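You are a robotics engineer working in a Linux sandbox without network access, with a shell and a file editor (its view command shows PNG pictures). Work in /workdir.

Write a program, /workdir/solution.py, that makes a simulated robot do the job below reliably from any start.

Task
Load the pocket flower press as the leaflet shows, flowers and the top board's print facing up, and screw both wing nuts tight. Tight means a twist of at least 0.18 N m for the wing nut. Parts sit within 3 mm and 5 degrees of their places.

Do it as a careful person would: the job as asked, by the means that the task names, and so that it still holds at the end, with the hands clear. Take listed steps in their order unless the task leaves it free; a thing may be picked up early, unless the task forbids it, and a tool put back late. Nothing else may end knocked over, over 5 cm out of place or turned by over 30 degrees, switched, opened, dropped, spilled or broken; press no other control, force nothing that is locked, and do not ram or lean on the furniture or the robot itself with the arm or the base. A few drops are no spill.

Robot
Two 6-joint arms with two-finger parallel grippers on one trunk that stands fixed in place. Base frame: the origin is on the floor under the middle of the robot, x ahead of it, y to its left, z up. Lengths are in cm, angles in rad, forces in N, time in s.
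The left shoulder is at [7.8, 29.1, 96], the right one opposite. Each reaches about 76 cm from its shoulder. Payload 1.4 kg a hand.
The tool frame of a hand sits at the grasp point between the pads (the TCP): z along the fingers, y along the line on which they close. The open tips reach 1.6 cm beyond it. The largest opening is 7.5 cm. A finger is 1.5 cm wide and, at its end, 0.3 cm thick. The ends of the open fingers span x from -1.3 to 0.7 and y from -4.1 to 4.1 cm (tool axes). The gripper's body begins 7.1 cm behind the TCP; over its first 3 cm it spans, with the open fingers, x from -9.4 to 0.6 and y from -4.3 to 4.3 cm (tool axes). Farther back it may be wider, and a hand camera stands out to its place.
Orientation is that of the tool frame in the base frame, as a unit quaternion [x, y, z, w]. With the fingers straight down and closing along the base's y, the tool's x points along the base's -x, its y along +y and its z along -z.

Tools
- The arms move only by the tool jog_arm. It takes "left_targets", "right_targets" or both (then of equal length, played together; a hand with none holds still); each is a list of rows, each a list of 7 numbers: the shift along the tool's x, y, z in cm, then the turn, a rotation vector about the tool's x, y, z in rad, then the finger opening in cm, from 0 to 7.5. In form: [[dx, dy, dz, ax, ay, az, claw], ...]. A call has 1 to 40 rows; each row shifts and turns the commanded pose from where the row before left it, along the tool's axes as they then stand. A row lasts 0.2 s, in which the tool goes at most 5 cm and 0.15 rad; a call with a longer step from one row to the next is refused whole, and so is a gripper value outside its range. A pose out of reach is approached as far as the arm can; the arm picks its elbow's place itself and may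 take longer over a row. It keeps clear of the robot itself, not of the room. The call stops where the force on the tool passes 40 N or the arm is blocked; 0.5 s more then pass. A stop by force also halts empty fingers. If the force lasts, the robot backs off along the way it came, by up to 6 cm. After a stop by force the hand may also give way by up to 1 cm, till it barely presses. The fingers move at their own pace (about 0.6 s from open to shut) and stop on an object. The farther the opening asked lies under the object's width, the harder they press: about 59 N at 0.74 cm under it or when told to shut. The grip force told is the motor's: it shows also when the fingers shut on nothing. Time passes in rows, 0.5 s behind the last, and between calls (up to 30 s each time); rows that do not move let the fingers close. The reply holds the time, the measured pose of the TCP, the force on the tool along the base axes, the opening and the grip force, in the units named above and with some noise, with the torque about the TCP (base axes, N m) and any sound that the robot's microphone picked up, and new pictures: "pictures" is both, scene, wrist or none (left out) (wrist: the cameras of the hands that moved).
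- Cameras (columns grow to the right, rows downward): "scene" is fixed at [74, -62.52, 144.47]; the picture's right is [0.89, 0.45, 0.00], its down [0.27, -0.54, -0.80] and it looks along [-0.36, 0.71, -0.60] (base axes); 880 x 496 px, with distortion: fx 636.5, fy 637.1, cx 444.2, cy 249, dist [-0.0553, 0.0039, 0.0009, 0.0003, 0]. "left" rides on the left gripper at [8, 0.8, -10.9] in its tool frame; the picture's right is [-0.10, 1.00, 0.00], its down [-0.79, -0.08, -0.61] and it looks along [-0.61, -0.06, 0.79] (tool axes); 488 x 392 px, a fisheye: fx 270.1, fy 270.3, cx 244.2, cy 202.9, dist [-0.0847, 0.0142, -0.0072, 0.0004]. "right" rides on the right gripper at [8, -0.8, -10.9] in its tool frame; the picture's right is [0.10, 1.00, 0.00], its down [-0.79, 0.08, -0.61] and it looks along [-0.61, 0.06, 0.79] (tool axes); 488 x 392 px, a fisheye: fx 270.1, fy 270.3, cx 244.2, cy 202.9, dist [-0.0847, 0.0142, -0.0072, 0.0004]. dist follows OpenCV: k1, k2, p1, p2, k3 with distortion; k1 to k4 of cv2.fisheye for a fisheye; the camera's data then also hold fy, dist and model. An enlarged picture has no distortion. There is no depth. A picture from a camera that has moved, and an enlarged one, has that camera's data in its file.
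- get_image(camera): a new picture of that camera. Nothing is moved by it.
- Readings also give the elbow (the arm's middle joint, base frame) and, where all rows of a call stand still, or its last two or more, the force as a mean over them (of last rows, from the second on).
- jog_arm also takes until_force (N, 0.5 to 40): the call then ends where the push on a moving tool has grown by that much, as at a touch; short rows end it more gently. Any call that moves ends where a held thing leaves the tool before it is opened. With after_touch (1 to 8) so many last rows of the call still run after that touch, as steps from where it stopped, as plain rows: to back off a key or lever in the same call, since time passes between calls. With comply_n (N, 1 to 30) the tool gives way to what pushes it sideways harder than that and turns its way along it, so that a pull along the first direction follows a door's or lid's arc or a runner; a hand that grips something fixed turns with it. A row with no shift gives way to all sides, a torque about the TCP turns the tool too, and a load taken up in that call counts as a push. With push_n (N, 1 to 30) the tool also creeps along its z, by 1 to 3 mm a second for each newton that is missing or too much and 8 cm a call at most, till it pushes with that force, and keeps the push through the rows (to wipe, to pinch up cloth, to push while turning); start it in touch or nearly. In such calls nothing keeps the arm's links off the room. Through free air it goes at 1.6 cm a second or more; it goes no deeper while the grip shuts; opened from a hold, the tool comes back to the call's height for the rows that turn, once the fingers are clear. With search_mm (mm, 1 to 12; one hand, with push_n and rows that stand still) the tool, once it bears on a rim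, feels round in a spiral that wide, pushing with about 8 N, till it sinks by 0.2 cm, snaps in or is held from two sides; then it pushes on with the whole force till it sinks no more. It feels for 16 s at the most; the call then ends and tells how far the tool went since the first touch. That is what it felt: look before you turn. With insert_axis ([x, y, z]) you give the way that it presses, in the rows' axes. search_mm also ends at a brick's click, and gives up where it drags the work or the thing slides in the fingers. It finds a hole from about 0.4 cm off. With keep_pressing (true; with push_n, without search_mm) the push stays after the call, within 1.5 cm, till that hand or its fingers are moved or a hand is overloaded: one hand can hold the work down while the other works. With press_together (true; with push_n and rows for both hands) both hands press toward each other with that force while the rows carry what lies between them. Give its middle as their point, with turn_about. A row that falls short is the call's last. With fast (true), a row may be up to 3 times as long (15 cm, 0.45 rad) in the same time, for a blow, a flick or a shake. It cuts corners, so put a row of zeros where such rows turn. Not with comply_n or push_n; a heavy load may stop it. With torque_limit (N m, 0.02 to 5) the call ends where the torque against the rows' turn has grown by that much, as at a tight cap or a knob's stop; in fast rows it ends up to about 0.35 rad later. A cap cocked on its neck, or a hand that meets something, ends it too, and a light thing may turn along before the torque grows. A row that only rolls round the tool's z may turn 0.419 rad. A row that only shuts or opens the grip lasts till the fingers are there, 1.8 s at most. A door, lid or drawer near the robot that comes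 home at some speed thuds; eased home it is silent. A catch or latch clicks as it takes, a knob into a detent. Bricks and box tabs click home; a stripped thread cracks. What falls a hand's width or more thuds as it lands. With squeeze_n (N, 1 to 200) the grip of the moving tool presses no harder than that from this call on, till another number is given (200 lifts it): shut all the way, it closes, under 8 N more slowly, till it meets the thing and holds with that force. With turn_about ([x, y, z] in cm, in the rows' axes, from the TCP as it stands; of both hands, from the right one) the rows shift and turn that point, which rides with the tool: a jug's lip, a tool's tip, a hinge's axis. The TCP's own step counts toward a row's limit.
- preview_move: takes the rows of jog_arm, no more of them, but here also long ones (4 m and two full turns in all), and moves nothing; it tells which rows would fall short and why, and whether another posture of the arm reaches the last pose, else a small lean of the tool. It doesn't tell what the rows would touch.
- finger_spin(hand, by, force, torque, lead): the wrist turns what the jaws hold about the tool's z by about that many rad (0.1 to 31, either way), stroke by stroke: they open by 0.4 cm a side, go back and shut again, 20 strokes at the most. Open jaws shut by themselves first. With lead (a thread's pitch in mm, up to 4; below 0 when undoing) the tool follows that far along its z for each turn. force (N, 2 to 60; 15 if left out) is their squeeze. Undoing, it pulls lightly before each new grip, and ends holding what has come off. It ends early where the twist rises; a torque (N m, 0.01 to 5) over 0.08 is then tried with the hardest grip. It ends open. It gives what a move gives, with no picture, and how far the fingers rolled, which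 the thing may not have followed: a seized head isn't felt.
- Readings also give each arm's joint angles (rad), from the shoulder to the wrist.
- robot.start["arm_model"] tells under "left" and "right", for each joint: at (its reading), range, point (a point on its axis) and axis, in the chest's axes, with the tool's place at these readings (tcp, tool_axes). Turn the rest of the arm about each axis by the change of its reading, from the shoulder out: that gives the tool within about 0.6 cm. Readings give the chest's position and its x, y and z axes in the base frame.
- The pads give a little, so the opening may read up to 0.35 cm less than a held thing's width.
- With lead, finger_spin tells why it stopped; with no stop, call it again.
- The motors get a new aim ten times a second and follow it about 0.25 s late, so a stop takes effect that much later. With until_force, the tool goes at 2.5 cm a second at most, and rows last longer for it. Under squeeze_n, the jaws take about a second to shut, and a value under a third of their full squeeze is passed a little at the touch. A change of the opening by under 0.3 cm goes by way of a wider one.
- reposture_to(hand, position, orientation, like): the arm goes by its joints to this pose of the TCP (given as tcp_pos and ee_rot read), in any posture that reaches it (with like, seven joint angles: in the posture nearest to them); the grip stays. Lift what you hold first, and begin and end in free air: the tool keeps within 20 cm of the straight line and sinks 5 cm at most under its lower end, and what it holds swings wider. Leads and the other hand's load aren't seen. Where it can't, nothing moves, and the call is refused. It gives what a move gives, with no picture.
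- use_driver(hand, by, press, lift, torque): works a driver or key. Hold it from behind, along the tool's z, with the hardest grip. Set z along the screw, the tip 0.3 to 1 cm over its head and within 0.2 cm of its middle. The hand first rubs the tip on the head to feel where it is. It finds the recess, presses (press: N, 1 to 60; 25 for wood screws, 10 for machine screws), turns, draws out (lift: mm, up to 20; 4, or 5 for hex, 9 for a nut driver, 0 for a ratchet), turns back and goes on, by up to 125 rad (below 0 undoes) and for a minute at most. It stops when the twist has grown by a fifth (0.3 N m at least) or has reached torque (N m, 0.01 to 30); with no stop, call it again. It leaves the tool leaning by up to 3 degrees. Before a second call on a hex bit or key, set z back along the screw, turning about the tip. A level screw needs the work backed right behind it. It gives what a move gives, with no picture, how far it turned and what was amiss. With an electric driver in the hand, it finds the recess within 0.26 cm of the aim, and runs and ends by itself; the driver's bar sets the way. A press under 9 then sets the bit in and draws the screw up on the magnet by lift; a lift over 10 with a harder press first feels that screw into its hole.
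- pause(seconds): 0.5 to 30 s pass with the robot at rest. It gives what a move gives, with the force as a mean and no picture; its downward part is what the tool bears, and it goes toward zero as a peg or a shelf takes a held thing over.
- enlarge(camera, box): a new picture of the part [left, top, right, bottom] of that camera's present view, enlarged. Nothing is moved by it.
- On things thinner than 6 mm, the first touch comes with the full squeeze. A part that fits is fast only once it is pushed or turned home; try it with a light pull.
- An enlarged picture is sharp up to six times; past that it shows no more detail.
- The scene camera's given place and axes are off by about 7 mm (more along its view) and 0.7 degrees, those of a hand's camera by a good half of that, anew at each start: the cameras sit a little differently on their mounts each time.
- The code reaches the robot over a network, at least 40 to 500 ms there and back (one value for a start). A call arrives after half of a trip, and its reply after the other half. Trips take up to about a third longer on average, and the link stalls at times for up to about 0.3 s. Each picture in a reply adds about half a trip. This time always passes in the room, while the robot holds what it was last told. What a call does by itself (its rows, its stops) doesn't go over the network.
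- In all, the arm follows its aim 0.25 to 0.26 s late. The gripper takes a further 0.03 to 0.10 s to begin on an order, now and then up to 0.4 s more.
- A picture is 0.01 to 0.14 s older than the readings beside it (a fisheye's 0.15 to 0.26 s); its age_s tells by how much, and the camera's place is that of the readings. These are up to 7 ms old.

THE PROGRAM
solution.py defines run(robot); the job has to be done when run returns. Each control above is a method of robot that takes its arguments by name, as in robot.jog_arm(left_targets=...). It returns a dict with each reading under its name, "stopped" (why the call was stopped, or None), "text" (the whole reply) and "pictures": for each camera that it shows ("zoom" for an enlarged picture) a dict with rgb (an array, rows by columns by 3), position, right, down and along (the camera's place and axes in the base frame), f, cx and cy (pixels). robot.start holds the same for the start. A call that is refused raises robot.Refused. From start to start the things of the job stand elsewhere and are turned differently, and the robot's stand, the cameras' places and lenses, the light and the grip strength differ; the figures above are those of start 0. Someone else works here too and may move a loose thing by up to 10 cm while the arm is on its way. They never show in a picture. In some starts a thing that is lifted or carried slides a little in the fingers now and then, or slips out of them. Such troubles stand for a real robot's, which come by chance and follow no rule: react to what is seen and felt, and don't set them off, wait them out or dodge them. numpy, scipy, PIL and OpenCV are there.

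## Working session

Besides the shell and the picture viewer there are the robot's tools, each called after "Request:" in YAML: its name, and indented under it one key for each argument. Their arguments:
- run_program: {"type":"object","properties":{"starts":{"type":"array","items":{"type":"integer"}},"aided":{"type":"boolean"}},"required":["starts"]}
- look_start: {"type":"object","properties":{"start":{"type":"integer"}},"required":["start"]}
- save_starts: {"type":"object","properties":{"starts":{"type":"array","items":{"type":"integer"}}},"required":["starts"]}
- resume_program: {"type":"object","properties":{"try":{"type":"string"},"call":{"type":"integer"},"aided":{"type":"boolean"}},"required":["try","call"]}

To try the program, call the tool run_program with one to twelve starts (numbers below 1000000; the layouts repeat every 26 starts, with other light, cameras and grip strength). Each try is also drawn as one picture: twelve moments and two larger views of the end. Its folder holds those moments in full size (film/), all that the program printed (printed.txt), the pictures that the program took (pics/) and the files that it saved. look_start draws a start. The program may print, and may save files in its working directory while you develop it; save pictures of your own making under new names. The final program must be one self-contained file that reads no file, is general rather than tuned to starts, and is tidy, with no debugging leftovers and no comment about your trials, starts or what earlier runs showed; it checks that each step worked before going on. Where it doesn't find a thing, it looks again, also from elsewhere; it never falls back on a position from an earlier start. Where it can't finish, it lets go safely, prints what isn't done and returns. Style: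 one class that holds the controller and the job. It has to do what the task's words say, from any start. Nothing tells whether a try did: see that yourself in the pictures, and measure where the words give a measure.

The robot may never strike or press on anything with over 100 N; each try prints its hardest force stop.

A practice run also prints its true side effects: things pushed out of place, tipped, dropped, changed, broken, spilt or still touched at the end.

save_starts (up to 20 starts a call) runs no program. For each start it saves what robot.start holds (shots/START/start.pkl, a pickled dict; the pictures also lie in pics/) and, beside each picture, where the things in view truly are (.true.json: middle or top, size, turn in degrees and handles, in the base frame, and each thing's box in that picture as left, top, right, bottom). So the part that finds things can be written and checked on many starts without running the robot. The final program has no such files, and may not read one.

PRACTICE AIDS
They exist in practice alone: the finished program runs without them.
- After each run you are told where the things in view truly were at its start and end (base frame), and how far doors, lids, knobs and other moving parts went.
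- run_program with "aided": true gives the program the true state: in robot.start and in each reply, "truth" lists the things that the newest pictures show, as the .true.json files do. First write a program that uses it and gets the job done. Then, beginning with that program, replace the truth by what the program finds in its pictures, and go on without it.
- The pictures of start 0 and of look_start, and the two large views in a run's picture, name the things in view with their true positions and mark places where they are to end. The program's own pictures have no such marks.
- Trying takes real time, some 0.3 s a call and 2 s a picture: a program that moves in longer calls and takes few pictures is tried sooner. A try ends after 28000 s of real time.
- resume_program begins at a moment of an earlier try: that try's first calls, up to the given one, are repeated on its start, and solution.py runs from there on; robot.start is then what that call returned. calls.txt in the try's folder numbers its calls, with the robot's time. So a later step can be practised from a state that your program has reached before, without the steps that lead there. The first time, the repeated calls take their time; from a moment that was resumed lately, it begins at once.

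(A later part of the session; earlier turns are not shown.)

```bash
cd /workdir; cat src/i_parts.py src/k_job.py src/z_run.py
```

```text
    # ---- washers and nuts ------------------------------------------------------------------------------------

    @staticmethod
    def pinching(spot, heading, pitch):
        """The tool pose that has a spot between the ends of the pads."""
        pose = hand_pose((0, 0, 0), heading, pitch)
        return shifted(pose, spot - apply(pose, PINCH))

    def heading(self, arm):
        return yaw_of(self.tool(arm) @ frame(rotation=turn(UP * np.pi / 2))) - np.pi / 2

    def bolt_tip(self, end):
        return apply(self.press, (end * HOLE_X, 0, BOLT_HEIGHT))

    def note_tip(self, end, tip):
        self.note_press(shifted(self.press, tip - self.bolt_tip(end)))

    def sight_part(self, arm, kind, guess, doubt):
        """The pose of a standing washer or nut that is within about `doubt` of a guess, or None."""
        view = self.look(arm, apply(guess, drum(1.8 + 3 * doubt, -1.0, 1.2)))
        fit = fit_shape(view, PARTS[kind].shape, guess, [doubt] * 3 + [0.015, 0.015, 0.5 * doubt], (50, 12, 4))
        if fit.quality <= 0.65:
            fits = [fit_shape(view, PARTS[kind].shape, guess @ frame(rotation=turn(np.array(tilt))), [0.4] * 3 + [0.25] * 3, (50, 16, 6, 4))
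                    for tilt in ((0, 0, 0), (0.3, 0, 0), (-0.3, 0, 0), (0, 0.3, 0), (0, -0.3, 0))]
            fit = max(fits, key=lambda fit: fit.quality)
        if fit.quality > 0.65:
            return fit.pose
        parts = self.loose_parts(self.look(arm, apply(guess, drum(5.0, -1.0, 1.2))), kind, guess[:3, 3], 4.0)
        return min(parts, key=lambda part: np.linalg.norm((part.pose - guess)[:2, 3])).pose if parts else None

    def loose_parts(self, view, kind, middle, radius):
        """The washers or nuts that a picture shows round a point, but for those on the bolts."""
        return [part for part in find_parts(view, kind, middle, radius)
                if all(np.linalg.norm((part.pose[:3, 3] - self.bolt_tip(end))[:2]) > 0.9 for end in (-1, 1))
                and not (kind == "nut" and part.pose[2, 3] > self.bolt_tip(1)[2] - 0.6 and self.beside_bolt(part.pose))]

    def beside_bolt(self, pose):
        return min(np.linalg.norm((pose[:3, 3] - self.bolt_tip(end))[:2]) for end in (-1, 1)) < 3.0

    def search_parts(self, arm, kind, near):
        """Look at the table patch by patch, outward from a point, until a washer or nut of this kind shows."""
        ring = [radius * np.array([np.cos(angle), np.sin(angle), 0]) for radius, count in ((0, 1), (13, 6), (25, 10))
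                for angle in np.arange(count) * 2 * np.pi / count]
        for swing, spot in itertools.product((0.0, 0.5), np.r_[near[:2], TABLE + 1.6] + ring):
            bearing, distance = self.bearing(arm, spot)
            if not (28 < distance < 70 and -0.8 < bearing < 1.3):
                continue
            pose = self.viewpoint(arm, self.polar(arm, bearing, min(distance, 56), spot[2]), swing, 0.15, 0, 29, (-0.2, 0, 1))
            if pose is None:
                continue
            self.travel(arm, pose, OPEN)
            view = self.look(arm, spot + drum(10.0, -1.0, 1.0))
            self.loose = [part for other in PARTS for part in self.loose_parts(view, other, spot, 11.0)]
            if any(part.kind == kind for part in self.loose):
                return
        raise Unfinished(f"a {kind} was not found")

    def plan_pinch(self, arm, kind, pose, tip):
        """The heading and pitch with which to take a part so that it can also be set on its bolt, or None."""
        spot, best = apply(pose, (0, 0, PARTS[kind].spot)), None
        bearing = self.bearing(arm, spot)[0]
        headings = yaw_of(pose) + np.arange(4) * np.pi / 2 if kind == "nut" else [bearing]
        for (quarter, heading), pitch in itertools.product(enumerate(headings), np.radians(range(12, 50, 3))):
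            pick = self.pinching(spot, heading, pitch)
            at_pick = min(self.margin(arm, pick), self.margin(arm, shifted(pick, UP * 4)))
            at_bolt = self.margin(arm, self.pinching(tip + UP, self.bearing(arm, tip)[0], pitch))
            cost = np.degrees(pitch) + 60 * max(0.0, 0.5 - at_pick) + 60 * max(0.0, 0.8 - at_bolt) + 20 * (quarter % 2 == 0)
            if min(at_pick, at_bolt) > 0.05 and (best is None or cost < best.cost):
                best = Record(cost=cost, pose=pick, pitch=pitch, width=3.4 if quarter % 2 else PARTS[kind].width)
        return best

    def take_part(self, arm, kind, pose, tip):
        """Pinch a washer or nut and lift it. Returns whether it is in the fingers."""
        for height, doubt in ((4.0, 0.5), (0.0, 0.2), (0.0, 0.15), (0.0, 0.15)):
            grip = self.plan_pinch(arm, kind, pose, tip)
            if grip is None:
                return False
            if height:
                self.travel(arm, shifted(grip.pose, UP * height), grip.width + 1.9)
            else:
                if self.tool(arm)[2, 3] > grip.pose[2, 3] + 1:
                    self.move(arm, shifted(grip.pose, UP * 2), shifted(grip.pose, UP * 0.2), pace=0.6)
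                self.settle(arm, grip.pose, PINCH, (0.12, 0.1, 0.015, 0.03), 5)
            pose = self.sight_part(arm, kind, pose, doubt)
            if pose is None:
                self.let_go(arm, arm.opening)
                return False
            if np.abs(apply(inverse(self.tool(arm)) @ pose, (0, 0, PARTS[kind].spot)) - PINCH).max() < 0.2:
                break
        self.grip(arm, 0.0, PART_SQUEEZE)
        if not grip.width - 0.35 < arm.width < grip.width + 0.15:
            self.let_go(arm, grip.width + 1.9)
            return False
        here = self.tool(arm)
        arm.held = Record(kind=kind, pose=inverse(here) @ pose, origin=pose, bodies=PARTS[kind].bodies, width=grip.width)
        self.move(arm, shifted(here, UP * 1.2), shifted(here, UP * 4), pace=0.6)
        return True

    def tip_by_washer(self, view, tip, nut):
        """A bolt's tip by the washer round it, which lies about where it did or has been drawn along under the nut."""
        proud = UP * (BOLT_HEIGHT - self.stack - WASHER)
        fits = [fit_shape(view, threaded_washer, frame(tip - proud), [0.4] * 3 + [0.01] * 3, (50, 12, 4)),
                fit_shape(view, threaded_washer, nut @ frame(UP * (0.13 - HUB) - proud), [0.3] * 3 + [0.03] * 3, (30, 10, 4))]
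        if max(fit.quality for fit in fits) < 0.7:
            matches = sorted(match_shape(view, threaded_washer, tip - proud, 2.5, [np.eye(3)]), key=lambda match: -match.score)
            fits += [fit_shape(view, threaded_washer, match.pose, [0.4] * 3 + [0.02] * 3, (30, 10, 4)) for match in matches[:2]]
        fit = max(fits, key=lambda fit: fit.quality)
        return apply(fit.pose, proud) if fit.quality > 0.6 else None

    def see_part_at_bolt(self, arm, end, tip):
        """Measure the held part and the bolt's tip in one picture. Returns the tip, or None if it isn't there.

        A bare bolt's distance shows poorly, so its tip is taken to keep its height.
        """
        held = arm.held
        guess = self.tool(arm) @ held.pose
        view = self.look(arm, np.vstack([apply(guess, drum(2.0, -1.0, 1.2)), tip + drum(1.8 if end in self.washers else 3.0, -1.2, 0)]), mask_load=False)
        for spread, reaches in (([0.15] * 3 + [0.04] * 3, (16, 6, 4)), ([0.4] * 3 + [0.2] * 3, (50, 16, 4))):
            fit = fit_shape(view, PARTS[held.kind].shape, guess, spread, reaches)
            if fit.quality > 0.6:
                held.pose = inverse(view.tool) @ fit.pose
                break
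        self.mask_load(arm, view)
        if end in self.washers:
            return self.tip_by_washer(view, tip, view.tool @ held.pose)
        guess = shifted(self.press, tip - self.bolt_tip(end))
        fit = fit_shape(view, self.press_outline, guess, [0.3, 0.3, 0.2, 0.01, 0.01, 0.01], (30, 10, 4))
        eye, seen = view.pose[:3, 3], apply(fit.pose, (end * HOLE_X, 0, BOLT_HEIGHT))
        return eye + (seen - eye) * (tip - eye)[2] / (seen - eye)[2] if fit.quality > 0.5 else None

    def thread_part(self, arm, end):
        """Set the held part on a bolt. Returns whether a washer is well over it, or a nut has taken the thread."""
        held, tip = arm.held, self.bolt_tip(end)
        mouth = (0, 0, -PARTS[held.kind].height)
        heading = self.bearing(arm, tip)[0]

        def tool_for(height):
            yaw = heading + yaw_of(self.tool(arm) @ held.pose) - self.heading(arm)
            return level(tip + UP * (height - mouth[2]), yaw) @ inverse(held.pose)

        def gap():
            return apply(self.tool(arm) @ held.pose, mouth) - tip

        self.travel(arm, tool_for(1.4))
        for attempt in range(14):
            seen = self.see_part_at_bolt(arm, end, tip)
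            if seen is None:
                self.move(arm, shifted(self.tool(arm), UP * 3))
                self.locate_press(arm)
                tip = self.bolt_tip(end)
                heading = self.bearing(arm, tip)[0] + 0.3 * (attempt % 3 - 1)
                self.travel(arm, tool_for(1.4))
                continue
            tip, point = seen, apply(held.pose, mouth)
            self.note_tip(end, tip)
            if held.kind == "nut" and gap()[2] < 0 and np.linalg.norm(gap()) < 0.3:
                self.move(arm, shifted(self.tool(arm), UP * (self.bolt_tip(end) - tip)[2]), pace=0.5)
                return True
            short = (0.0, 0.0, 0.15, 0.0, 0.3, -0.15)[attempt % 6] * np.array([np.cos(heading), np.sin(heading), 0])
            self.move(arm, shifted(tool_for(0.45), -short), pace=0.5)
            self.settle(arm, shifted(tool_for(0.3), -short), point, (0.05, 0.12, 0.02, 0.03), 7)
            self.feel_down(arm, point, gap()[2] + (0.6 if held.kind == "nut" else 0.75), 0.1 + 0.04 * (attempt % 3), rows=20)
            if held.kind == "nut":
                pressed = self.aimed(arm)
                self.follow(arm, [self.wound(arm, pressed, apply(pressed, point), angle) for angle in np.arange(1, 8) * 0.07])
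            else:
                seen = self.see_part_at_bolt(arm, end, tip)
                if seen is not None:
                    tip = seen
                    sunk = (self.bolt_tip(end) - tip - gap())[2]
                    if sunk > 0.34 and np.linalg.norm(gap()[:2]) < 0.45:
                        return True
                    tip[2] = self.bolt_tip(end)[2] - np.clip(sunk, -0.25, 0.2)
            self.move(arm, shifted(self.tool(arm), UP * 1.0), pace=0.5)
        return False

    def part_is_on(self, arm, kind, end):
        """Whether a washer lies flat round this bolt, or a nut stands upright on it."""
        seat = shifted(self.press, self.bolt_tip(end) - self.press[:3, 3] + UP * (self.stack + WASHER - BOLT_HEIGHT))
        for swing in (None, 0.5, -0.5):
            pose = swing and self.viewpoint(arm, seat[:3, 3], swing, 0.3, 0, 20)
            if pose is not None:
                self.travel(arm, pose)
            if kind == "nut":
                nut = self.sight_nut(arm, level(seat[:3, 3] + UP * 1.25, self.wings.get(end, 0.0)))[0]
                if nut is not None and np.linalg.norm((nut - seat)[:2, 3]) < 0.7:
                    return True
            else:
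                view = self.look(arm, apply(seat, drum(3.0, -1.0, 1.0)))
                fit = fit_shape(view, threaded_washer, seat, [0.2, 0.2, 0.2, 0.01, 0.01, 0.01], (30, 10, 4))
                if fit.quality > 0.6 and np.abs((fit.pose - seat)[:3, 3]).max() < 0.5:
                    return True
        return False

    def put_on(self, kind, end):
        """Fetch a washer or nut and set it on the bolt at one end."""
        arm = self.right
        self.park(self.left)
        self.locate_press(arm)
        for _ in range(8):
            if not any(part.kind == kind for part in self.loose):
                self.search_parts(arm, kind, self.parts_near)
            part = max((part for part in self.loose if part.kind == kind), key=lambda part: part.merit)
            self.loose, self.parts_near = [other for other in self.loose if other is not part], part.pose[:3, 3]
            try:
                if not self.take_part(arm, kind, part.pose, self.bolt_tip(end)):
                    self.loose = []
                    continue
                if not self.thread_part(arm, end):
                    self.put_back(arm)
            except Slipped:
                pass
            left_at = self.tool(arm) @ arm.held.pose
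            self.wings[end] = yaw_of(left_at)
            self.let_go(arm, arm.held.width + 1.9)
            self.locate_press(arm)
            if self.beside_bolt(left_at) and self.part_is_on(arm, kind, end):
                self.washers.add(end)
                return
            self.loose, self.parts_near = [], left_at[:3, 3]
        raise Unfinished(f"a {kind} could not be set on its bolt")

    # ---- the job ---------------------------------------------------------------------------------------------

    def steps(self):
        """The leaflet's steps in their order, each with its name."""
        def part(kind, arm):
            return lambda: self.put_on(kind, self.own_end(arm))

        return [("finding the press", self.survey),
                *((f"laying the {kind}", lambda kind=kind: self.lay(kind)) for kind in LAYERS),
                ("placing the press within both hands' reach", self.draw_near),
                ("the first washer", part("washer", self.right)),
                ("the second washer", part("washer", self.left)),
                ("the first wing nut", part("nut", self.right)),
                ("screwing the first wing nut", lambda: self.tighten(self.right, VERY_TIGHT)),
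                ("the second wing nut", part("nut", self.left)),
                ("screwing the second wing nut", lambda: self.tighten(self.left, TIGHT)),
                ("trying the first wing nut again", lambda: self.tighten(self.right, TIGHT + 0.05)),
                ("sliding the press back to its place", self.slide_back)]

    def slide_press(self, place):
        """Slide the press over the table to a pose, with the left hand."""
        arm = self.left
        self.hold_press()
        self.move(arm, self.within_reach(arm, place @ inverse(self.press) @ self.tool(arm)), pace=0.25)
        self.press = place
        self.let_go(arm)
        self.locate_press(arm)

    def draw_near(self):
        """Slide the press toward the right arm if that could not work at its bolts."""
        self.home = self.press
        excess = self.bearing(self.right, self.bolt_tip(self.own_end(self.right)))[1] - 57.0
        if excess > 1.0:
            self.slide_press(shifted(self.press, unit((self.right.hub - self.press[:3, 3]) * [1, 1, 0]) * excess))

    def slide_back(self):
        """Return the press to where it stood if the work has shifted or turned it far."""
        self.locate_press(self.left)
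        for _ in range(2):
            way = difference(self.home, self.press)
            if np.linalg.norm(way[:3]) > 3.5 or abs(way[5]) > 0.38:
                self.slide_press(self.home)

    def withdraw(self):
        """Put down whatever is held and take both hands away."""
        for arm in self.arms:
            if arm.held:
                try:
                    self.put_back(arm)
                except Slipped:
                    pass
            if self.tool(arm)[2, 3] < CARRY - 0.5 or arm.held:
                self.let_go(arm)
        for arm in self.arms:
            self.park(arm)

    def run(self):
        steps = self.steps()
        try:
            while steps:
                steps[0][1]()
                steps.pop(0)
        except (Unfinished, self.robot.Refused) as reason:
            print(f"Stopped: {reason}. Not done: {', '.join(name for name, _ in steps)}.")
        self.withdraw()


def run(robot):
    FlowerPress(robot).run()
```

```bash
cd /workdir; cat src/j_screw.py; cat dev/harness.py dev/e20.py; cat dev/t56.py; cat dev/t54.py; cat dev/vis.py
```

```text
    # ---- screwing --------------------------------------------------------------------------------------------

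    def own_end(self, arm):
        """The end of the press that this arm works at while the other one holds."""
        near_left = min((-1, 1), key=lambda end: self.bearing(self.left, self.bolt_tip(end))[1])
        return near_left if arm is self.left else -near_left

    def plan_swing(self, arm, end):
        """The pitch for work at a nut, and the headings between which the hand swings, clear of the other hand."""
        spot = self.bolt_tip(end) + UP * 0.7
        bearing, inward = self.bearing(arm, spot)[0], yaw_of(self.press) + (end > 0) * np.pi
        headings, best = bearing + np.radians(np.arange(-78, 79, 3)), None
        for pitch in np.radians(range(21 if arm is self.right else 30, 46, 3)):
            free = [heading for heading in headings
                    if abs(wrap(heading - inward)) < 2.38 and self.margin(arm, self.pinching(spot, heading, pitch)) > 0.22]
            merit = min(free[-1] - free[0], 1.9) - 0.5 * pitch if free else -np.inf
            if free and (best is None or merit > best.merit):
                low = max(min(bearing - 0.9, free[-1] - 1.9), free[0])
                best = Record(merit=merit, pitch=pitch, low=low, high=min(free[-1], low + 1.9))
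        if best is None:
            raise Unfinished("a bolt lies out of reach")
        return best

    def sight_nut(self, arm, guess):
        """The pose of the nut that sits on a bolt about at `guess`, however it is turned, and its gap to the washer."""
        view = self.look(arm, apply(guess, drum(3.0, -1.4, 1.2)))
        spread = [0.4, 0.4, 0.3, 0.015, 0.015, 0.2]
        fit = fit_shape(view, nut_shape, guess, spread, (60, 12, 4))
        if fit.quality < 0.65:
            matches = sorted(match_shape(view, nut_shape, guess[:3, 3], 2.0, PARTS["nut"].turns), key=lambda match: -match.score)
            fits = [fit_shape(view, nut_shape, match.pose, spread, (20, 8, 4)) for match in matches[:2]]
            fit = max(fits + [fit], key=lambda fit: fit.quality)
        if fit.quality < 0.55:
            return None, None
        nut = level(fit.pose[:3, 3], yaw_of(fit.pose))
        for body in PARTS["nut"].bodies:
            cover(view, apply(nut, body))
        washer = fit_shape(view, lambda eye: drum_edges(eye, WASHER_RADIUS, WASHER), shifted(nut, -UP * (HUB + 0.15)),
                          [0.03, 0.03, 0.3, 0.005, 0.005, 0.01], (40, 10, 4))
        return nut, (nut[2, 3] - HUB - washer.pose[2, 3] if washer.quality > 0.5 else None)

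    def reach_nut(self, arm, end, swing):
        """Bring the open hand over the nut at one end. Returns the nut's pose and gap, or None if none shows there."""
        guess = level(self.bolt_tip(end) + UP * 0.45, self.wings.get(end, 0.0))
        for share in (0.5, 0.8, 0.2):
            self.travel(arm, self.pinching(guess[:3, 3] + UP * 3.6, swing.low + share * (swing.high - swing.low), swing.pitch), NUT_OPEN)
            nut, gap = self.sight_nut(arm, guess)
            if nut is not None:
                return nut, gap
        return None, None

    @staticmethod
    def by_tips(nut, heading):
        """Whether fingers at this heading close on the tips of the wings rather than on the hub."""
        return bool(abs(wrap(heading - yaw_of(nut), np.pi)) > np.pi / 4)

    def ring_nut(self, arm, nut, gap, swing):
        """Open the fingers, swing them back round the nut and look at it again. Returns its pose and gap."""
        def around(heading):
            height = 0.5 if self.by_tips(nut, heading) else 0.18 - 0.5 * np.clip(gap, 0, 0.4)
            return self.pinching(nut[:3, 3] + UP * height, heading, swing.pitch)

        def square_to_wings():
            return np.clip(swing.high + 0.25 - (swing.high + 0.25 - yaw_of(nut)) % (np.pi / 2), swing.low, swing.high)

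        heading = square_to_wings()
        turned, here = wrap(heading - self.heading(arm)), apply(self.tool(arm), PINCH)
        way = apply(around(heading), PINCH) - here
        shares = np.linspace(0, 1, int(max(abs(turned) / 0.13, np.linalg.norm(way) / 0.5)) + 2)[1:]
        poses = [self.pinching(here + way * share, heading - turned * (1 - share), swing.pitch) for share in shares]
        aims = self.led(arm.read, [joints_for(arm, pose)[0] - arm.offsets for pose in poses])
        self.jog(arm, [arm.aim] + aims + [aims[-1], joints_for(arm, poses[-1])[0] - arm.offsets], NUT_OPEN)
        self.trim(arm)
        for _ in range(3):
            nut, seen = self.sight_nut(arm, nut)
            if nut is None:
                return None, gap
            gap = gap if seen is None else (seen + gap) / 2
            heading = square_to_wings()
            if abs(wrap(heading - self.heading(arm))) > 0.4:
                self.move(arm, around(heading), pace=0.8)
                continue
            far = np.linalg.norm((around(heading) - self.tool(arm))[:3, 3]) > 1.0
            self.settle(arm, around(heading), PINCH, (0.15, 0.13, 0.03, 0.08) if gap < NEARLY_DOWN else (0.3, 0.2, 0.05, 0.15), 4)
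            if not far:
                break
        return nut, gap

    def holds_nut(self, arm, nut):
        return abs(arm.width - (3.25 if self.by_tips(nut, self.heading(arm)) else 1.25)) < 0.25

    def turn_nut(self, arm, nut, swing, twist, gently):
        """Grip the nut and turn it clockwise to the end of the swing. Returns whether it bore the twist."""
        def joints_at(angle):
            return self.wound(arm, start, nut[:3, 3], angle) + slack

        if gently:
            self.grip(arm, 0.0, 200)
            if not self.holds_nut(arm, nut):
                return False
        start, slack, first = self.tool(arm), arm.read - self.linked(arm), self.heading(arm)
        angle = max(wrap(first - swing.low), 0.05)
        path = [joints_at(share) for share in np.linspace(0, angle, int(angle / (0.05 if gently else 0.13)) + 2)[1:]]
        aims = [arm.aim] + self.led(arm.read, path)
        if self.jog(arm, aims, 0.0, squeeze_n=200, torque_limit=0.22 if gently else 0.45) and arm.twist < 0.22:
            return False
        turned, borne = wrap(first - self.heading(arm)), 0
        for _ in range(30):
            if arm.twist < twist:
                turned += np.clip((twist + 0.08 - arm.twist) / (8.0 if arm is self.right else 4.0), 0.01, 0.07)
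            if arm.width < 1.0 or wrap(swing.low - self.heading(arm)) > 0.1 or turned > angle + 0.6:
                break
            if not self.jog(arm, self.led(path[0], [joints_at(turned)]) * 4):
                break
            borne = borne + 1 if arm.twist > twist else 0
            if borne == 2:
                break
        self.jog(arm, [arm.read] * 3)
        return borne == 2

    def screw(self, arm, twist):
        """Run the nut at this arm's end down by quarter turns. Returns whether it ends tight on its washer."""
        end = self.own_end(arm)
        swing, place = self.plan_swing(arm, end), self.bolt_tip(end)
        nut, gap, tight = None, 0.0, False
        for _ in range(40):
            if nut is None:
                nut, seen = self.reach_nut(arm, end, swing)
                gap = gap if seen is None else seen
            if nut is None or np.linalg.norm((nut[:3, 3] - place)[:2]) > 3.5:
                break
            nut, gap = self.ring_nut(arm, nut, gap, swing)
            if nut is None:
                self.let_go(arm, NUT_OPEN)
                continue
            first = self.heading(arm)
            tight = self.turn_nut(arm, nut, swing, twist, gap < NEARLY_DOWN) and gap < 2 * NEARLY_DOWN
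            turned = wrap(first - self.heading(arm))
            nut, gap = level(nut[:3, 3], yaw_of(nut) - turned), gap - LEAD * turned / (2 * np.pi)
            self.wings[end] = yaw_of(nut)
            self.note_tip(end, nut[:3, 3])
            if tight:
                break
        self.let_go(arm, NUT_OPEN)
        return tight

    def hold_press(self):
        """Take the top board by its sides with the left hand."""
        arm = self.left
        for _ in range(3):
            self.locate_press(arm)
            grip = self.facing(arm, self.press) @ self.holding(np.array([-5.6, 0, self.stack - 0.3]), 0.62, 0.45)
            self.travel(arm, shifted(grip, UP * 5), OPEN)
            self.move(arm, grip, pace=0.5)
            self.settle(arm, grip, tolerance=(0.12, 0.12, 0.02, 0.015), tries=5)
            self.grip(arm, 0.0, HOLD_SQUEEZE)
            if abs(arm.width - WIDTH) < 0.3:
                return
            self.let_go(arm)
        raise Unfinished("the press could not be held")

    def plan_hold(self, arm, end, nut):
        """The pitch and heading at which to hold a nut; a grip on its hub is askew, so that the wings bear at once."""
        inward, spot = yaw_of(self.press) + (end > 0) * np.pi, nut[:3, 3] + UP * 0.3
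        grips = [(np.pi / 2, 0.0), (np.pi / 2 - 0.15, 1.0), (np.pi / 2 + 0.15, 1.0), (0.3, 1.6), (0.0, 3.0), (-0.3, 4.0)]
        headings = [(inward + wrap(yaw_of(nut) + skew + half - inward), cost) for skew, cost in grips for half in (0, np.pi)]
        choices = [Record(cost=cost + abs(heading - inward) + 3 * pitch, pitch=pitch, low=heading, high=heading)
                   for heading, cost in headings for pitch in (0.6, 0.7, 0.8, 0.9)
                   if abs(heading - inward) < 2.2 and self.margin(arm, self.pinching(spot, heading, pitch)) > 0.12]
        if not choices:
            raise Unfinished("the tight nut cannot be held")
        return min(choices, key=lambda choice: choice.cost)

    def hold_nut(self):
        """Take the tight nut at the right hand's end."""
        arm = self.right
        for _ in range(3):
            self.locate_press(arm)
            end = self.own_end(arm)
            nut = self.reach_nut(arm, end, self.plan_swing(arm, end))[0]
            if nut is not None:
                hold = self.plan_hold(arm, end, nut)
                self.move(arm, self.pinching(nut[:3, 3] + UP * 3.0, hold.low, hold.pitch))
                nut = self.ring_nut(arm, nut, 0.0, hold)[0]
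            if nut is not None:
                self.grip(arm, 0.0, 200)
                if self.holds_nut(arm, nut):
                    return
            self.let_go(arm, NUT_OPEN)
        raise Unfinished("the press could not be held")

    def tighten(self, arm, twist):
        """Screw the nut at this arm's end tight while the other hand keeps the press from turning."""
        helper = self.right if arm is self.left else self.left
        for _ in range(4):
            self.park(helper)
            self.locate_press(arm)
            press = self.press
            self.park(arm)
            if helper is self.left:
                self.hold_press()
            else:
                self.hold_nut()
            self.press = press
            tight = self.screw(arm, twist)
            self.park(arm)
            self.let_go(helper, OPEN if helper is self.left else NUT_OPEN)
            if tight:
                return self.park(helper)
        raise Unfinished("a wing nut could not be screwed tight")


# ================= development harness =================
import time, pickle, copy, traceback, os
np.set_printoptions(precision=2, suppress=True, linewidth=220)
D = np.radians
T0 = time.time()
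LOG = open('log.txt', 'w')
class Rec:
    def __init__(s, robot): s.r = robot; s.start = robot.start; s.Refused = robot.Refused; s.log = []; s.n = 0; s.truth = robot.start.get('truth'); s.last = robot.start
    def __getattr__(s, name):
        def f(**k):
            r = getattr(s.r, name)(**k); s.n += 1
            s.log.append(dict({a: b for a, b in r.items() if a not in ('pictures', 'text')}, call=(name, k), n=s.n))
            if 'clock' in r: s.last = r
            if r.get('truth'): s.truth = r['truth']
            ex = [l for l in r['text'].split('\n') if l and not l.startswith(('left', 'right_', 'right j', 'chest', 'clock', 'truth')) and 'times; it has' not in l and l != 'taken']
            if ex: print('   >>', s.n, name, ex, file=LOG)
            return r
        return f
def P(T): return '(%.2f %.2f %.2f | %.1f %.1f %.1f)' % (*T[:3, 3], *np.degrees([np.arcsin(T[2, 1]), -np.arcsin(T[2, 0]), yaw_of(T)]))
def F(d, k=range(6)): return '[' + ' '.join('%.1f' % (d[i] * (10 if i < 3 else 57.3)) for i in k) + ']'
_make_view = make_view
def make_view(picture):
    v = _make_view(picture); v.jpg = cv2.imencode('.jpg', picture['rgb'], [cv2.IMWRITE_JPEG_QUALITY, 95])[1]; return v
_fit_shape = fit_shape
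def fit_shape(view, shape, guess, spread, reaches):
    f = _fit_shape(view, shape, guess, spread, reaches); who = '/'.join(x.name for x in traceback.extract_stack(limit=3)[:2]); s = Dev.it
    if 'identify' not in who and 'find_parts' not in who:
        s.dev.fits.append(Record(n=s.robot.n, who=who, view=Record(**{**vars(view), 'image': None, 'rgb': view.jpg, 'hidden': None if view.hidden is None else cv2.imencode('.png', view.hidden.astype(np.uint8))[1]}), guess=guess, spread=spread, reaches=reaches, fit=Record(**{k: v.astype(np.float32) if k in ('outline', 'near') else v for k, v in vars(f).items() if k not in ('slopes', 'miss')})))
    return f
class Dev(FlowerPress):
    def __init__(s, robot, *saved):
        s.robot = Rec(robot); Dev.it = s
        s.restore(*saved) if saved else FlowerPress.__init__(s, s.robot)
        s.dev = Record(fits=[], points={}, settles=[], t0=time.process_time())
    def say(s, *a): print(s.robot.n, *a, flush=True, file=LOG)
    def settle(s, arm, goal, point=(0, 0, 0), *a, **k):
        n = s.robot.n; e0 = difference(goal @ frame(point), s.tool(arm) @ frame(point))
        r = FlowerPress.settle(s, arm, goal, point, *a, **k); e = difference(goal @ frame(point), s.tool(arm) @ frame(point))
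        s.dev.settles.append((n, s.robot.n - n, r, e0, e)); return r
    def checkpoint(s, name):
        s.dev.points[name] = (s.robot.n, copy.deepcopy({k: v for k, v in vars(s).items() if k not in ('robot', 'dev')})); s.say('CP', name, 't%d wall%d' % (s.robot.last['clock'], time.time() - T0))
    def restore(s, run, name):
        n, state = pickle.load(open(f'/workdir/runs/{run}/log.pkl', 'rb'))['points'][name]; vars(s).update(state); s.robot.n = n
    def true(s, name): return [t for t in s.robot.truth or [] if t['name'] == name]
    def save(s):
        print('cpu %.0f calls %d clock %.0f' % (time.process_time() - s.dev.t0, s.robot.n, s.robot.last['clock']))
        pickle.dump(dict(log=s.robot.log, fits=s.dev.fits, points=s.dev.points, settles=s.dev.settles), open('log.pkl', 'wb'))

def tru(s,name,near): return min(s.true(name) or [dict(centre=[0,0,0],yaw=0,tilt=0,foot_top_z=[0,0])],key=lambda t:np.linalg.norm(np.array(t['centre'])-near))
NOTES=[]
def short(x):
    if isinstance(x,np.ndarray) and x.shape==(4,4): return P(x)
    if isinstance(x,Record): return getattr(x,'side','rec')
    if isinstance(x,(float,np.floating)): return '%.2f'%x
    if isinstance(x,(tuple,list)): return '('+' '.join(map(short,x))+')'
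    return str(x)
def traced(name,more=None,bad=None):
    inner=getattr(FlowerPress,name)
    def f(s,*a,**k):
        n=s.robot.n; k0=len(s.dev.fits)
        try: r=inner(s,*a,**k)
        except Slipped:
            s.say(name,'SLIPPED',short(a[0]),P(s.tool(a[0])),a[0].width); NOTES.append('slip:%s:%s@%d'%(name,a[0].held.kind,s.robot.n)); raise
        s.say('%s<%d'%(name,n),*[short(x) for x in a if isinstance(x,(str,int,Record))],'->',short(r),'q',*['%.2f'%x.fit.quality for x in s.dev.fits[k0:][-3:]],more(s,r,*a) if more else '')
        if bad and bad(r): NOTES.append('%s@%d'%(name,s.robot.n))
        return r
    setattr(Dev,name,f)
no=lambda r: r is None or r is False or r is np.False_
traced('calibrate',lambda s,r,arm: '%s %s %s'%(P(s.press),np.degrees(arm.offsets),getattr(arm,'misfit','')),no)
traced('search'); traced('sight_card',None,lambda r: not r[1]); traced('take_card',lambda s,r,arm,k: arm.width,no)
traced('see_card',lambda s,r,arm,*a: P(arm.held.pose),no); traced('lower_card',lambda s,r,arm,goal,press: [F(h,[0,1,2]) for h in apply(inverse(press)@s.tool(arm)@arm.held.pose,box((-HOLE_X,HOLE_X),(0,),(-THICKNESS[arm.held.kind],)))-[[-HOLE_X,0,BOLT_HEIGHT],[HOLE_X,0,BOLT_HEIGHT]]]); traced('thread_card',None,no)
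traced('locate_press',lambda s,r,*a: P(s.press)); traced('layer_is_on',None,no)
traced('search_parts',lambda s,r,*a: [(p.kind,p.pose[:3,3],round(float(p.merit),2)) for p in s.loose])
traced('sight_part',None,no); traced('take_part',lambda s,r,arm,*a: '%s p%d'%(arm.width,np.degrees(np.arcsin(-s.tool(arm)[2,0]))),no)
traced('see_part_at_bolt',lambda s,r,arm,*a: r is not None and F((apply(s.tool(arm)@arm.held.pose,(0,0,-PARTS[arm.held.kind].height))-r)@turn(UP*s.heading(arm)),range(3)),no)
traced('thread_part',None,no); traced('part_is_on',None,no); traced('sight_nut',None,lambda r: r[0] is None); traced('hold_press',lambda s,r: s.left.width); traced('hold_nut',lambda s,r: '%s h%d'%(s.right.width,np.degrees(s.heading(s.right)))); traced('put_back'); traced('plan_hold',lambda s,r,*a: np.degrees([r.pitch,r.low])); traced('plan_swing',lambda s,r,*a: np.degrees([r.pitch,r.low,r.high]))
traced('turn_nut',lambda s,r,arm,nut,sw,tw,g: 'w%.2f gent%d to h%d T%.2f t%d'%(arm.width,g,np.degrees(s.heading(arm)),arm.twist,s.robot.last['clock'])); traced('screw',None,no); traced('slide_press')
def go(s,first,last=99):
    try:
        for i,(name,step) in enumerate(s.steps()):
            if first<=i<last: s.checkpoint('s%d'%i); step()
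        s.checkpoint('end'); print('DONE',end=' ')
    except Unfinished as e: print('UNFINISHED',name,e,s.robot.n,end=' ')
    except Exception: print(traceback.format_exc()[-700:])
    try: s.withdraw()
    finally: print(*NOTES[:14],end=' '); s.save()
def run(robot):
    s=Dev(robot); go(s,0)
from vis import *
import os
def bare_bolt(eye,length=1.0):
    sides=cylinder_sides(eye,-UP*length,BOLT_RADIUS,length-0.15,1.0,0.07)
    return np.vstack([sides,arc(np.zeros(3),0.19,20,0,1.0)])
rows=[]; it=[]
for run in sorted(r for r in os.listdir('../runs') if r[:3] in sys.argv[1:]):
    L=load(run); tr={r['n']:r.get('truth') for r in L['log']}; by={}
    for f in L['fits']:
        if f.who.split('/')[1]=='see_part_at_bolt': by.setdefault(f.n,[]).append(f)
    for n,fs in by.items():
        if fs[-1].reaches!=(30,10,4) or len(fs)<2 or not tr.get(n): continue
        part,tgt=fs[-2].fit,fs[-1].fit
        T=tr[n]; b=[t for t in T if t['name']=='pocket press base']; p=[t for t in T if t['name']=='thick washer']
        if not b or not p: continue
        P=level([*b[0]['centre'][:2],78.2],np.radians(b[0]['yaw'])); pc=part.pose[:3,3]
        p=min(p,key=lambda t:np.linalg.norm(np.array(t['centre'])-pc)); true=np.array(p['centre'])+UP*.2
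        if true[2]<82.9: continue
        tt=min((apply(P,(e*6.6,0,3.6)) for e in(-1,1)),key=lambda x:np.linalg.norm(x-pc))
        v=opened(fs[-1].view); eye=v.pose[:3,3]; h=unit((eye-pc)*[1,1,0]); R=np.array([h,np.cross(UP,h)])
        near=lambda pose: min((apply(pose,(e*6.6,0,3.6)) for e in(-1,1)),key=lambda x:np.linalg.norm(x-pc))
        plane=lambda x: eye+(x-eye)*(81.8-eye[2])/(x-eye)[2]
        t0=plane(near(tgt.pose)); g=near(fs[-1].guess)
        f1=fit_shape(v,bare_bolt,frame(t0),[.3,.3,.01,.01,.01,.001],(40,10,4))
        f2=fit_shape(v,bare_bolt,frame(plane(g)),[.4,.4,.01,.01,.01,.001],(60,10,4))
        err=lambda t: 10*R@((pc-t)-(true-tt))
        rows.append((run[:3]+run[9:],n,err(t0),err(f1.pose[:3,3]),err(f2.pose[:3,3]),tgt.quality,f1.quality,f2.quality,f1.shown,true[2]-82.2))
        if len(it)<24 and (len(rows)%2 or f1.quality<.6):
            im=draw(v,bare_bolt,f1.pose,k=2); u=(project(v,f1.pose[:3,3])*2).astype(int); it.append(('%s %d q%.2f'%(rows[-1][0],n,f1.quality),np.pad(im,((200,200),(200,200),(0,0)))[u[1]+20:u[1]+300,u[0]+60:u[0]+340]))
for j in (2,3,4):
    e=np.array([r[j] for r in rows]); print(len(e),'mean',e.mean(0),'sd',e.std(0),'p90',np.percentile(np.abs(e),90,0))
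for r in rows: print(*r[:2],*[x.round(1) for x in r[2:5]],*['%.2f'%x for x in r[5:]])
sheet(it,cols=6)
import glob,pickle,sys,os
exec(compile(''.join(open(f).read() for f in sorted(glob.glob('/workdir/src/[a-y]_*.py'))),'all','exec'))
src=open('vis.py').read(); exec(src[src.index('def load'):src.index('def tcp')])
# offline check of tip_by_washer and layer_is_on on logged pictures
L=load('033_start28'); fp=FlowerPress.__new__(FlowerPress); vars(fp).update(L['points']['s9'][1])
for n in (240,252):
    g=[f for f in L['fits'] if f.n==n]; print(fp.tip_by_washer(opened(g[-1].view),g[-1].guess[:3,3]+UP*.6,g[0].fit.pose))
L=load('033_start45')
for k,kind in enumerate(LAYERS):
    if 's%d'%(k+1) not in L['points']: break
    n0,st=L['points']['s%d'%(k+1)]; vars(fp).update(st)
    g=[f for f in L['fits'] if f.n>n0 and f.who.endswith('layer_is_on')][0]
    fp.press=g.guess; fp.look=lambda *a: opened(g.view); fp.locate_press=lambda *a: opened(g.view)
    print(kind,g.n,fp.layer_is_on(fp.left,kind))
import glob,pickle,sys
for f in sorted(glob.glob('/workdir/src/[a-f]_*.py')): exec(compile(open(f).read(),f,'exec'))
from lm import sheet
np.set_printoptions(precision=2,suppress=True,linewidth=200)
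def draw(view,shape,pose,img=None,col=(255,0,255),k=1):
    img=cv2.resize(view.rgb,None,fx=k,fy=k,interpolation=cv2.INTER_CUBIC) if img is None else img
    o=shape(apply(inverse(pose),view.pose[:3,3]))
    for u,v in (project(view,apply(pose,o[:,:3]))+0.5)*k-0.5:
        if abs(u)<5000 and abs(v)<5000: cv2.circle(img,(int(round(u*8)),int(round(v*8))),6,col,-1,cv2.LINE_AA,3)
    return img
def load(d):
    L=pickle.load(open(f'/workdir/runs/{d}/log.pkl','rb')); return L
def opened(view):
    v=Record(**vars(view))
    if v.rgb.ndim<3:
        v.rgb=cv2.imdecode(v.rgb,1); v.hidden=None if v.hidden is None else cv2.imdecode(v.hidden,0)
    v.image=v.rgb.astype(np.float32)+12; v.hidden=None if v.hidden is None else v.hidden.astype(np.float32); return v
def tcp(r,h): s=r['state']; return frame(s[h+'_tcp_pos'],Rotation.from_quat(s[h+'_ee_rot']).as_matrix())
def ortho(view,pose,x0,x1,y0,y1,res=0.01,plane='xy',off=0,grid=0.5):
    a,b=np.meshgrid(np.arange(x0,x1,res),np.arange(y1,y0,-res))
    P={'xy':np.dstack([a,b,a*0+off]),'xz':np.dstack([a,a*0+off,b]),'yz':np.dstack([a*0+off,a,b])}[plane]
    im=sample(view.rgb,project(view,apply(pose,P))).copy()
    im=(255*(im/max(np.percentile(im,99),1)).clip(0,1)**0.8).astype(np.uint8)
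    for g in np.arange(np.ceil(x0/grid)*grid,x1,grid):
        u=int(round((g-x0)/res)); im[::4,min(u,im.shape[1]-1)]=(0,255,255); cv2.putText(im,'%g'%round(g,2),(u+1,im.shape[0]-3),0,0.35,(255,255,255),1)
    for g in np.arange(np.ceil(y0/grid)*grid,y1,grid):
        v=int(round((y1-g)/res)); im[min(v,im.shape[0]-1),::4]=(0,255,255); cv2.putText(im,'%g'%round(g,2),(1,v-2),0,0.35,(255,255,255),1)
    return im
def png(path):
    import json
    p=json.load(open(path+'.json')); p['rgb']=cv2.imread(path+'.png')[...,::-1].copy(); v=make_view(p); v.rgb=p['rgb']; return v
```

```bash
cd /workdir; grep -n "" runs/034_start59/log.txt | tail -45 | cut -c1-200; cat dev/fits.py; cat dev/mock.py | head -60
```

```text
110:316 sight_nut<315 right -> ((49.84 -0.75 82.25 | 0.0 -0.0 87.0) 0.16) q 0.79 0.78 
111:317 turn_nut<316 right rec -> False q w1.23 gent0 to h-5 T0.14 t628
112:319 sight_nut<318 right -> ((49.75 -0.82 82.23 | 0.0 -0.0 -4.3) 0.16) q 0.84 0.73 
113:320 turn_nut<319 right rec -> False q w3.24 gent0 to h-4 T0.11 t636
114:322 sight_nut<321 right -> ((49.78 -0.85 82.18 | 0.0 -0.0 -93.7) 0.13) q 0.79 0.77 
115:323 turn_nut<322 right rec -> False q w1.23 gent0 to h-4 T0.09 t645
116:325 sight_nut<324 right -> ((49.71 -0.81 82.19 | 0.0 -0.0 176.6) 0.11) q 0.85 0.72 
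117:326 turn_nut<325 right rec -> False q w3.24 gent0 to h-4 T0.10 t653
118:328 sight_nut<327 right -> ((49.88 -0.80 82.15 | 0.0 -0.0 85.5) 0.07) q 0.72 0.80 
119:329 turn_nut<328 right rec -> False q w1.23 gent0 to h-5 T0.11 t661
120:331 sight_nut<330 right -> ((49.80 -0.83 82.13 | 0.0 -0.0 -3.6) 0.07) q 0.84 0.74 
121:332 turn_nut<331 right rec -> False q w3.24 gent0 to h-4 T0.12 t669
122:334 sight_nut<333 right -> ((49.75 -0.78 82.10 | 0.0 -0.0 -93.0) 0.03) q 0.77 0.78 
123:336 turn_nut<334 right rec -> False q w1.23 gent1 to h-5 T0.08 t685
124:338 sight_nut<337 right -> ((49.83 -1.04 82.07 | 0.0 -0.0 175.2) 0.00) q 0.84 0.74 
125:341 turn_nut<339 right rec -> False q w3.24 gent1 to h-4 T0.11 t702
126:343 sight_nut<342 right -> ((49.69 -0.94 82.05 | 0.0 -0.0 85.0) -0.01) q 0.78 0.75 
127:345 turn_nut<343 right rec -> False q w1.23 gent1 to h-4 T0.09 t718
128:347 sight_nut<346 right -> ((49.82 -0.97 82.03 | 0.0 -0.0 -2.8) -0.03) q 0.84 0.74 
129:349 turn_nut<347 right rec -> False q w3.24 gent1 to h-4 T0.07 t733
130:351 sight_nut<350 right -> ((49.81 -0.95 82.00 | 0.0 -0.0 -92.8) -0.03) q 0.76 0.76 
131:354 turn_nut<352 right rec -> False q w1.23 gent1 to h-4 T0.10 t751
132:356 sight_nut<355 right -> ((49.68 -1.02 81.97 | 0.0 -0.0 176.0) -0.05) q 0.83 0.70 
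133:361 turn_nut<359 right rec -> False q w3.24 gent1 to h-4 T0.10 t771
134:363 sight_nut<362 right -> ((49.65 -0.99 81.95 | 0.0 -0.0 86.4) -0.04) q 0.76 0.74 
135:366 turn_nut<364 right rec -> False q w1.23 gent1 to h-4 T0.11 t789
136:368 sight_nut<367 right -> ((49.55 -1.06 81.94 | 0.0 -0.0 -3.9) -0.06) q 0.84 0.70 
137:374 turn_nut<372 right rec -> False q w3.24 gent1 to h-4 T0.16 t813
138:376 sight_nut<375 right -> ((49.59 -1.12 81.88 | 0.0 -0.0 -91.7) -0.04) q 0.76 0.74 
139:   >> 378 jog_arm ['stopped in row 4 (right hand): the torque grew by the amount asked; the commanded pose is now the measured one']
140:389 turn_nut<376 right rec -> True q w1.14 gent1 to h63 T0.07 t836
141:391 screw<286 right -> True q 0.70 0.76 0.74 
142:395 CP s11 t854 wall2181
143:398 locate_press<396 right -> rec q 0.38 0.42 0.51 (45.26 3.69 78.20 | 0.0 -0.0 -54.7)
144:400 sight_part<399 right nut -> (59.77 -16.93 77.47 | 1.6 -0.9 119.8) q 0.38 0.46 0.38 
145:403 sight_part<402 right nut -> (59.82 -16.94 77.52 | 1.5 -0.8 119.7) q 0.79 
146:405 take_part<398 right nut -> True q 0.46 0.38 0.79 3.27 p26
147:407 see_part_at_bolt<406 right -1 -> [41.6   9.32 81.8 ] q 0.83 0.77 0.32 [-1.5 -2.7 15.1]
148:415 see_part_at_bolt<414 right -1 -> [41.63  9.05 81.88] q 0.74 0.78 0.79 [0.3 -0.2 -1.3]
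149:416 thread_part<405 right -1 -> True q 0.74 0.78 0.79 
150:420 locate_press<418 right -> rec q 0.39 0.40 0.48 (45.09 3.69 78.20 | 0.0 -0.0 -53.9)
151:421 sight_nut<420 right -> ((41.37 9.15 82.45 | 0.0 -0.0 111.8) 0.48) q 0.87 0.65 
152:421 part_is_on<420 right nut -1 -> True q 0.87 0.65 
153:421 CP s12 t904 wall2306
154:424 locate_press<422 left -> rec q 0.55 0.30 0.24 (43.94 2.45 78.20 | 0.0 -0.0 -53.6)
# usage: fits.py RUN cols scale selector...   (selector: call number, a-b range, or name substring)
from vis import *
def overlay(f,k=1):
    v=opened(f.view); im=cv2.resize(v.rgb,None,fx=k,fy=k,interpolation=cv2.INTER_CUBIC).copy()
    if v.hidden is not None:
        c,_=cv2.findContours(cv2.resize(v.hidden.astype(np.uint8),None,fx=k,fy=k,interpolation=cv2.INTER_NEAREST),cv2.RETR_LIST,cv2.CHAIN_APPROX_SIMPLE); cv2.drawContours(im,c,-1,(0,90,255),1)
    if f.fit.quality:
        for (u,w),n in zip((project(v,apply(f.fit.pose,f.fit.outline[:,:3]))+.5)*k-.5,f.fit.near):
            cv2.circle(im,(int(u*8),int(w*8)),7,(0,255,0) if n>.4 else (255,0,255),-1,cv2.LINE_AA,3)
    return im
if __name__=='__main__':
    L=load(sys.argv[1]); it=[]
    def sel(f):
        for a in sys.argv[4:]:
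            if a.isdigit(): ok=f.n==int(a)
            elif a[0].isdigit(): lo,hi=map(int,a.split('-')); ok=lo<=f.n<=hi
            else: ok=a in f.who
            if ok: return True
    last={}
    for f in L['fits']:
        if sel(f):
            key=(f.view.rgb.sum(),f.who.split('/')[1])
            if key not in last or f.fit.quality>=last[key].fit.quality-.02: last[key]=f
    k=float(sys.argv[3])
    sheet([('%d %s q%.2f m%.2f'%(f.n,f.who.split('/')[1][:14],f.fit.quality,marks_seen(f.fit)),overlay(f,k)) for f in last.values()],cols=int(sys.argv[2]))
# kinematic mock for the screwing logic
import glob,pickle,sys
exec(compile(''.join(open(f).read() for f in sorted(glob.glob('/workdir/src/[a-y]_*.py'))),'all','exec'))
np.set_printoptions(precision=2,suppress=True,linewidth=200)
class Mock:
    class Refused(Exception): pass
    def __init__(s,fp): s.fp=fp; s.q={a.side:a.read.copy() for a in fp.arms}; s.w={'left':7.5,'right':7.5}; s.t=0; s.nut={}; s.tw=0; s.n=0; s.minm=9
    def jog_arm(s,**k):
        side='left' if 'left_targets' in k else 'right'; arm=getattr(s.fp,side); T=forward(arm,s.q[side]); stopped=None; s.n+=1
        for r in k[side+'_targets']:
            assert np.linalg.norm(r[:3])<=5 and np.linalg.norm(r[3:6])<=.15
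            T2=nudged(T,np.array(r[:6])); q,m=joints_for(arm,T2); s.minm=min(s.minm,m); s.t+=.2
            hd=lambda T: yaw_of(T@frame(rotation=turn(UP*np.pi/2)))
            N=s.nut.get(side)
            if N and r[6]==0 and N.on:
                d=wrap(hd(T)-hd(T2)); N.yaw-=d; N.left-=d; s.tw=max(0.05,-N.left*4)
                s.w[side]=3.25 if s.fp.by_tips(level((0,0,0),N.yaw),hd(T2)-np.pi/2) else 1.25
            else: s.w[side]=r[6] or 5.15; s.tw=0
            T=T2; s.q[side]=q
            if s.tw>k.get('torque_limit',9): stopped='torque'; break
        s.t+=.7; out=dict(stopped=stopped,text='')
        for a in s.fp.arms:
            P=forward(a,s.q[a.side]); out.update({a.side+'_joint angles':np.insert(s.q[a.side],2,0),a.side+'_tcp_pos':P[:3,3],a.side+'_ee_rot':Rotation.from_matrix(P[:3,:3]).as_quat(),a.side+'_width':s.w[a.side],a.side+'_torque':[0,0,s.tw]})
        return out
class T(FlowerPress):
    def locate_press(s,arm): s.travel(arm,s.viewpoint(arm,s.press[:3,3],0,.1,0,24))
    def sight_nut(s,arm,guess):
        N=s.robot.nut[arm.side]; N.on=True; gap=N.left/2/np.pi*.1-.05
        return level(s.bolt_tip(s.own_end(arm))+UP*(.25+gap),N.yaw),gap
    def plan_hold(s,arm,end,nut):
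        r=FlowerPress.plan_hold(s,arm,end,nut); print("hold p%d in%d tips%d"%(np.degrees(r.pitch),np.degrees(wrap(r.low-yaw_of(s.press)-(end>0)*np.pi)),s.by_tips(nut,r.low)),end=" "); return r
    def plan_swing(s,*a):
        r=FlowerPress.plan_swing(s,*a); print(np.degrees([r.pitch,r.low,r.high]).round(),end=' '); return r
from kin import things
st=pickle.load(open('/workdir/runs/031_start23/log.pkl','rb'))['points']['s10'][1]
import copy
for i in map(int,sys.argv[1:]):
    fp=T.__new__(T); vars(fp).update(copy.deepcopy(st)); b=[t for t in things(i) if t['name']=='pocket press base'][0]
    fp.press=level([*b['centre'][:2],78.2],wrap(np.radians(b['yaw']),np.pi)); fp.robot=Mock(fp)
    for a in fp.arms: a.aim=a.read.copy()
    print(i,end=' '); fp.draw_near()
    for arm in (fp.right,fp.left):
        fp.robot.nut[arm.side]=Record(yaw=i*.7,left=37.,on=False); t=fp.robot.t; n=fp.robot.n
        fp.tighten(arm,.56 if arm is fp.right else .36); print('t%.0f n%d m%.2f'%(fp.robot.t-t,fp.robot.n-n,fp.robot.minm),end=' | ')
    print()
```

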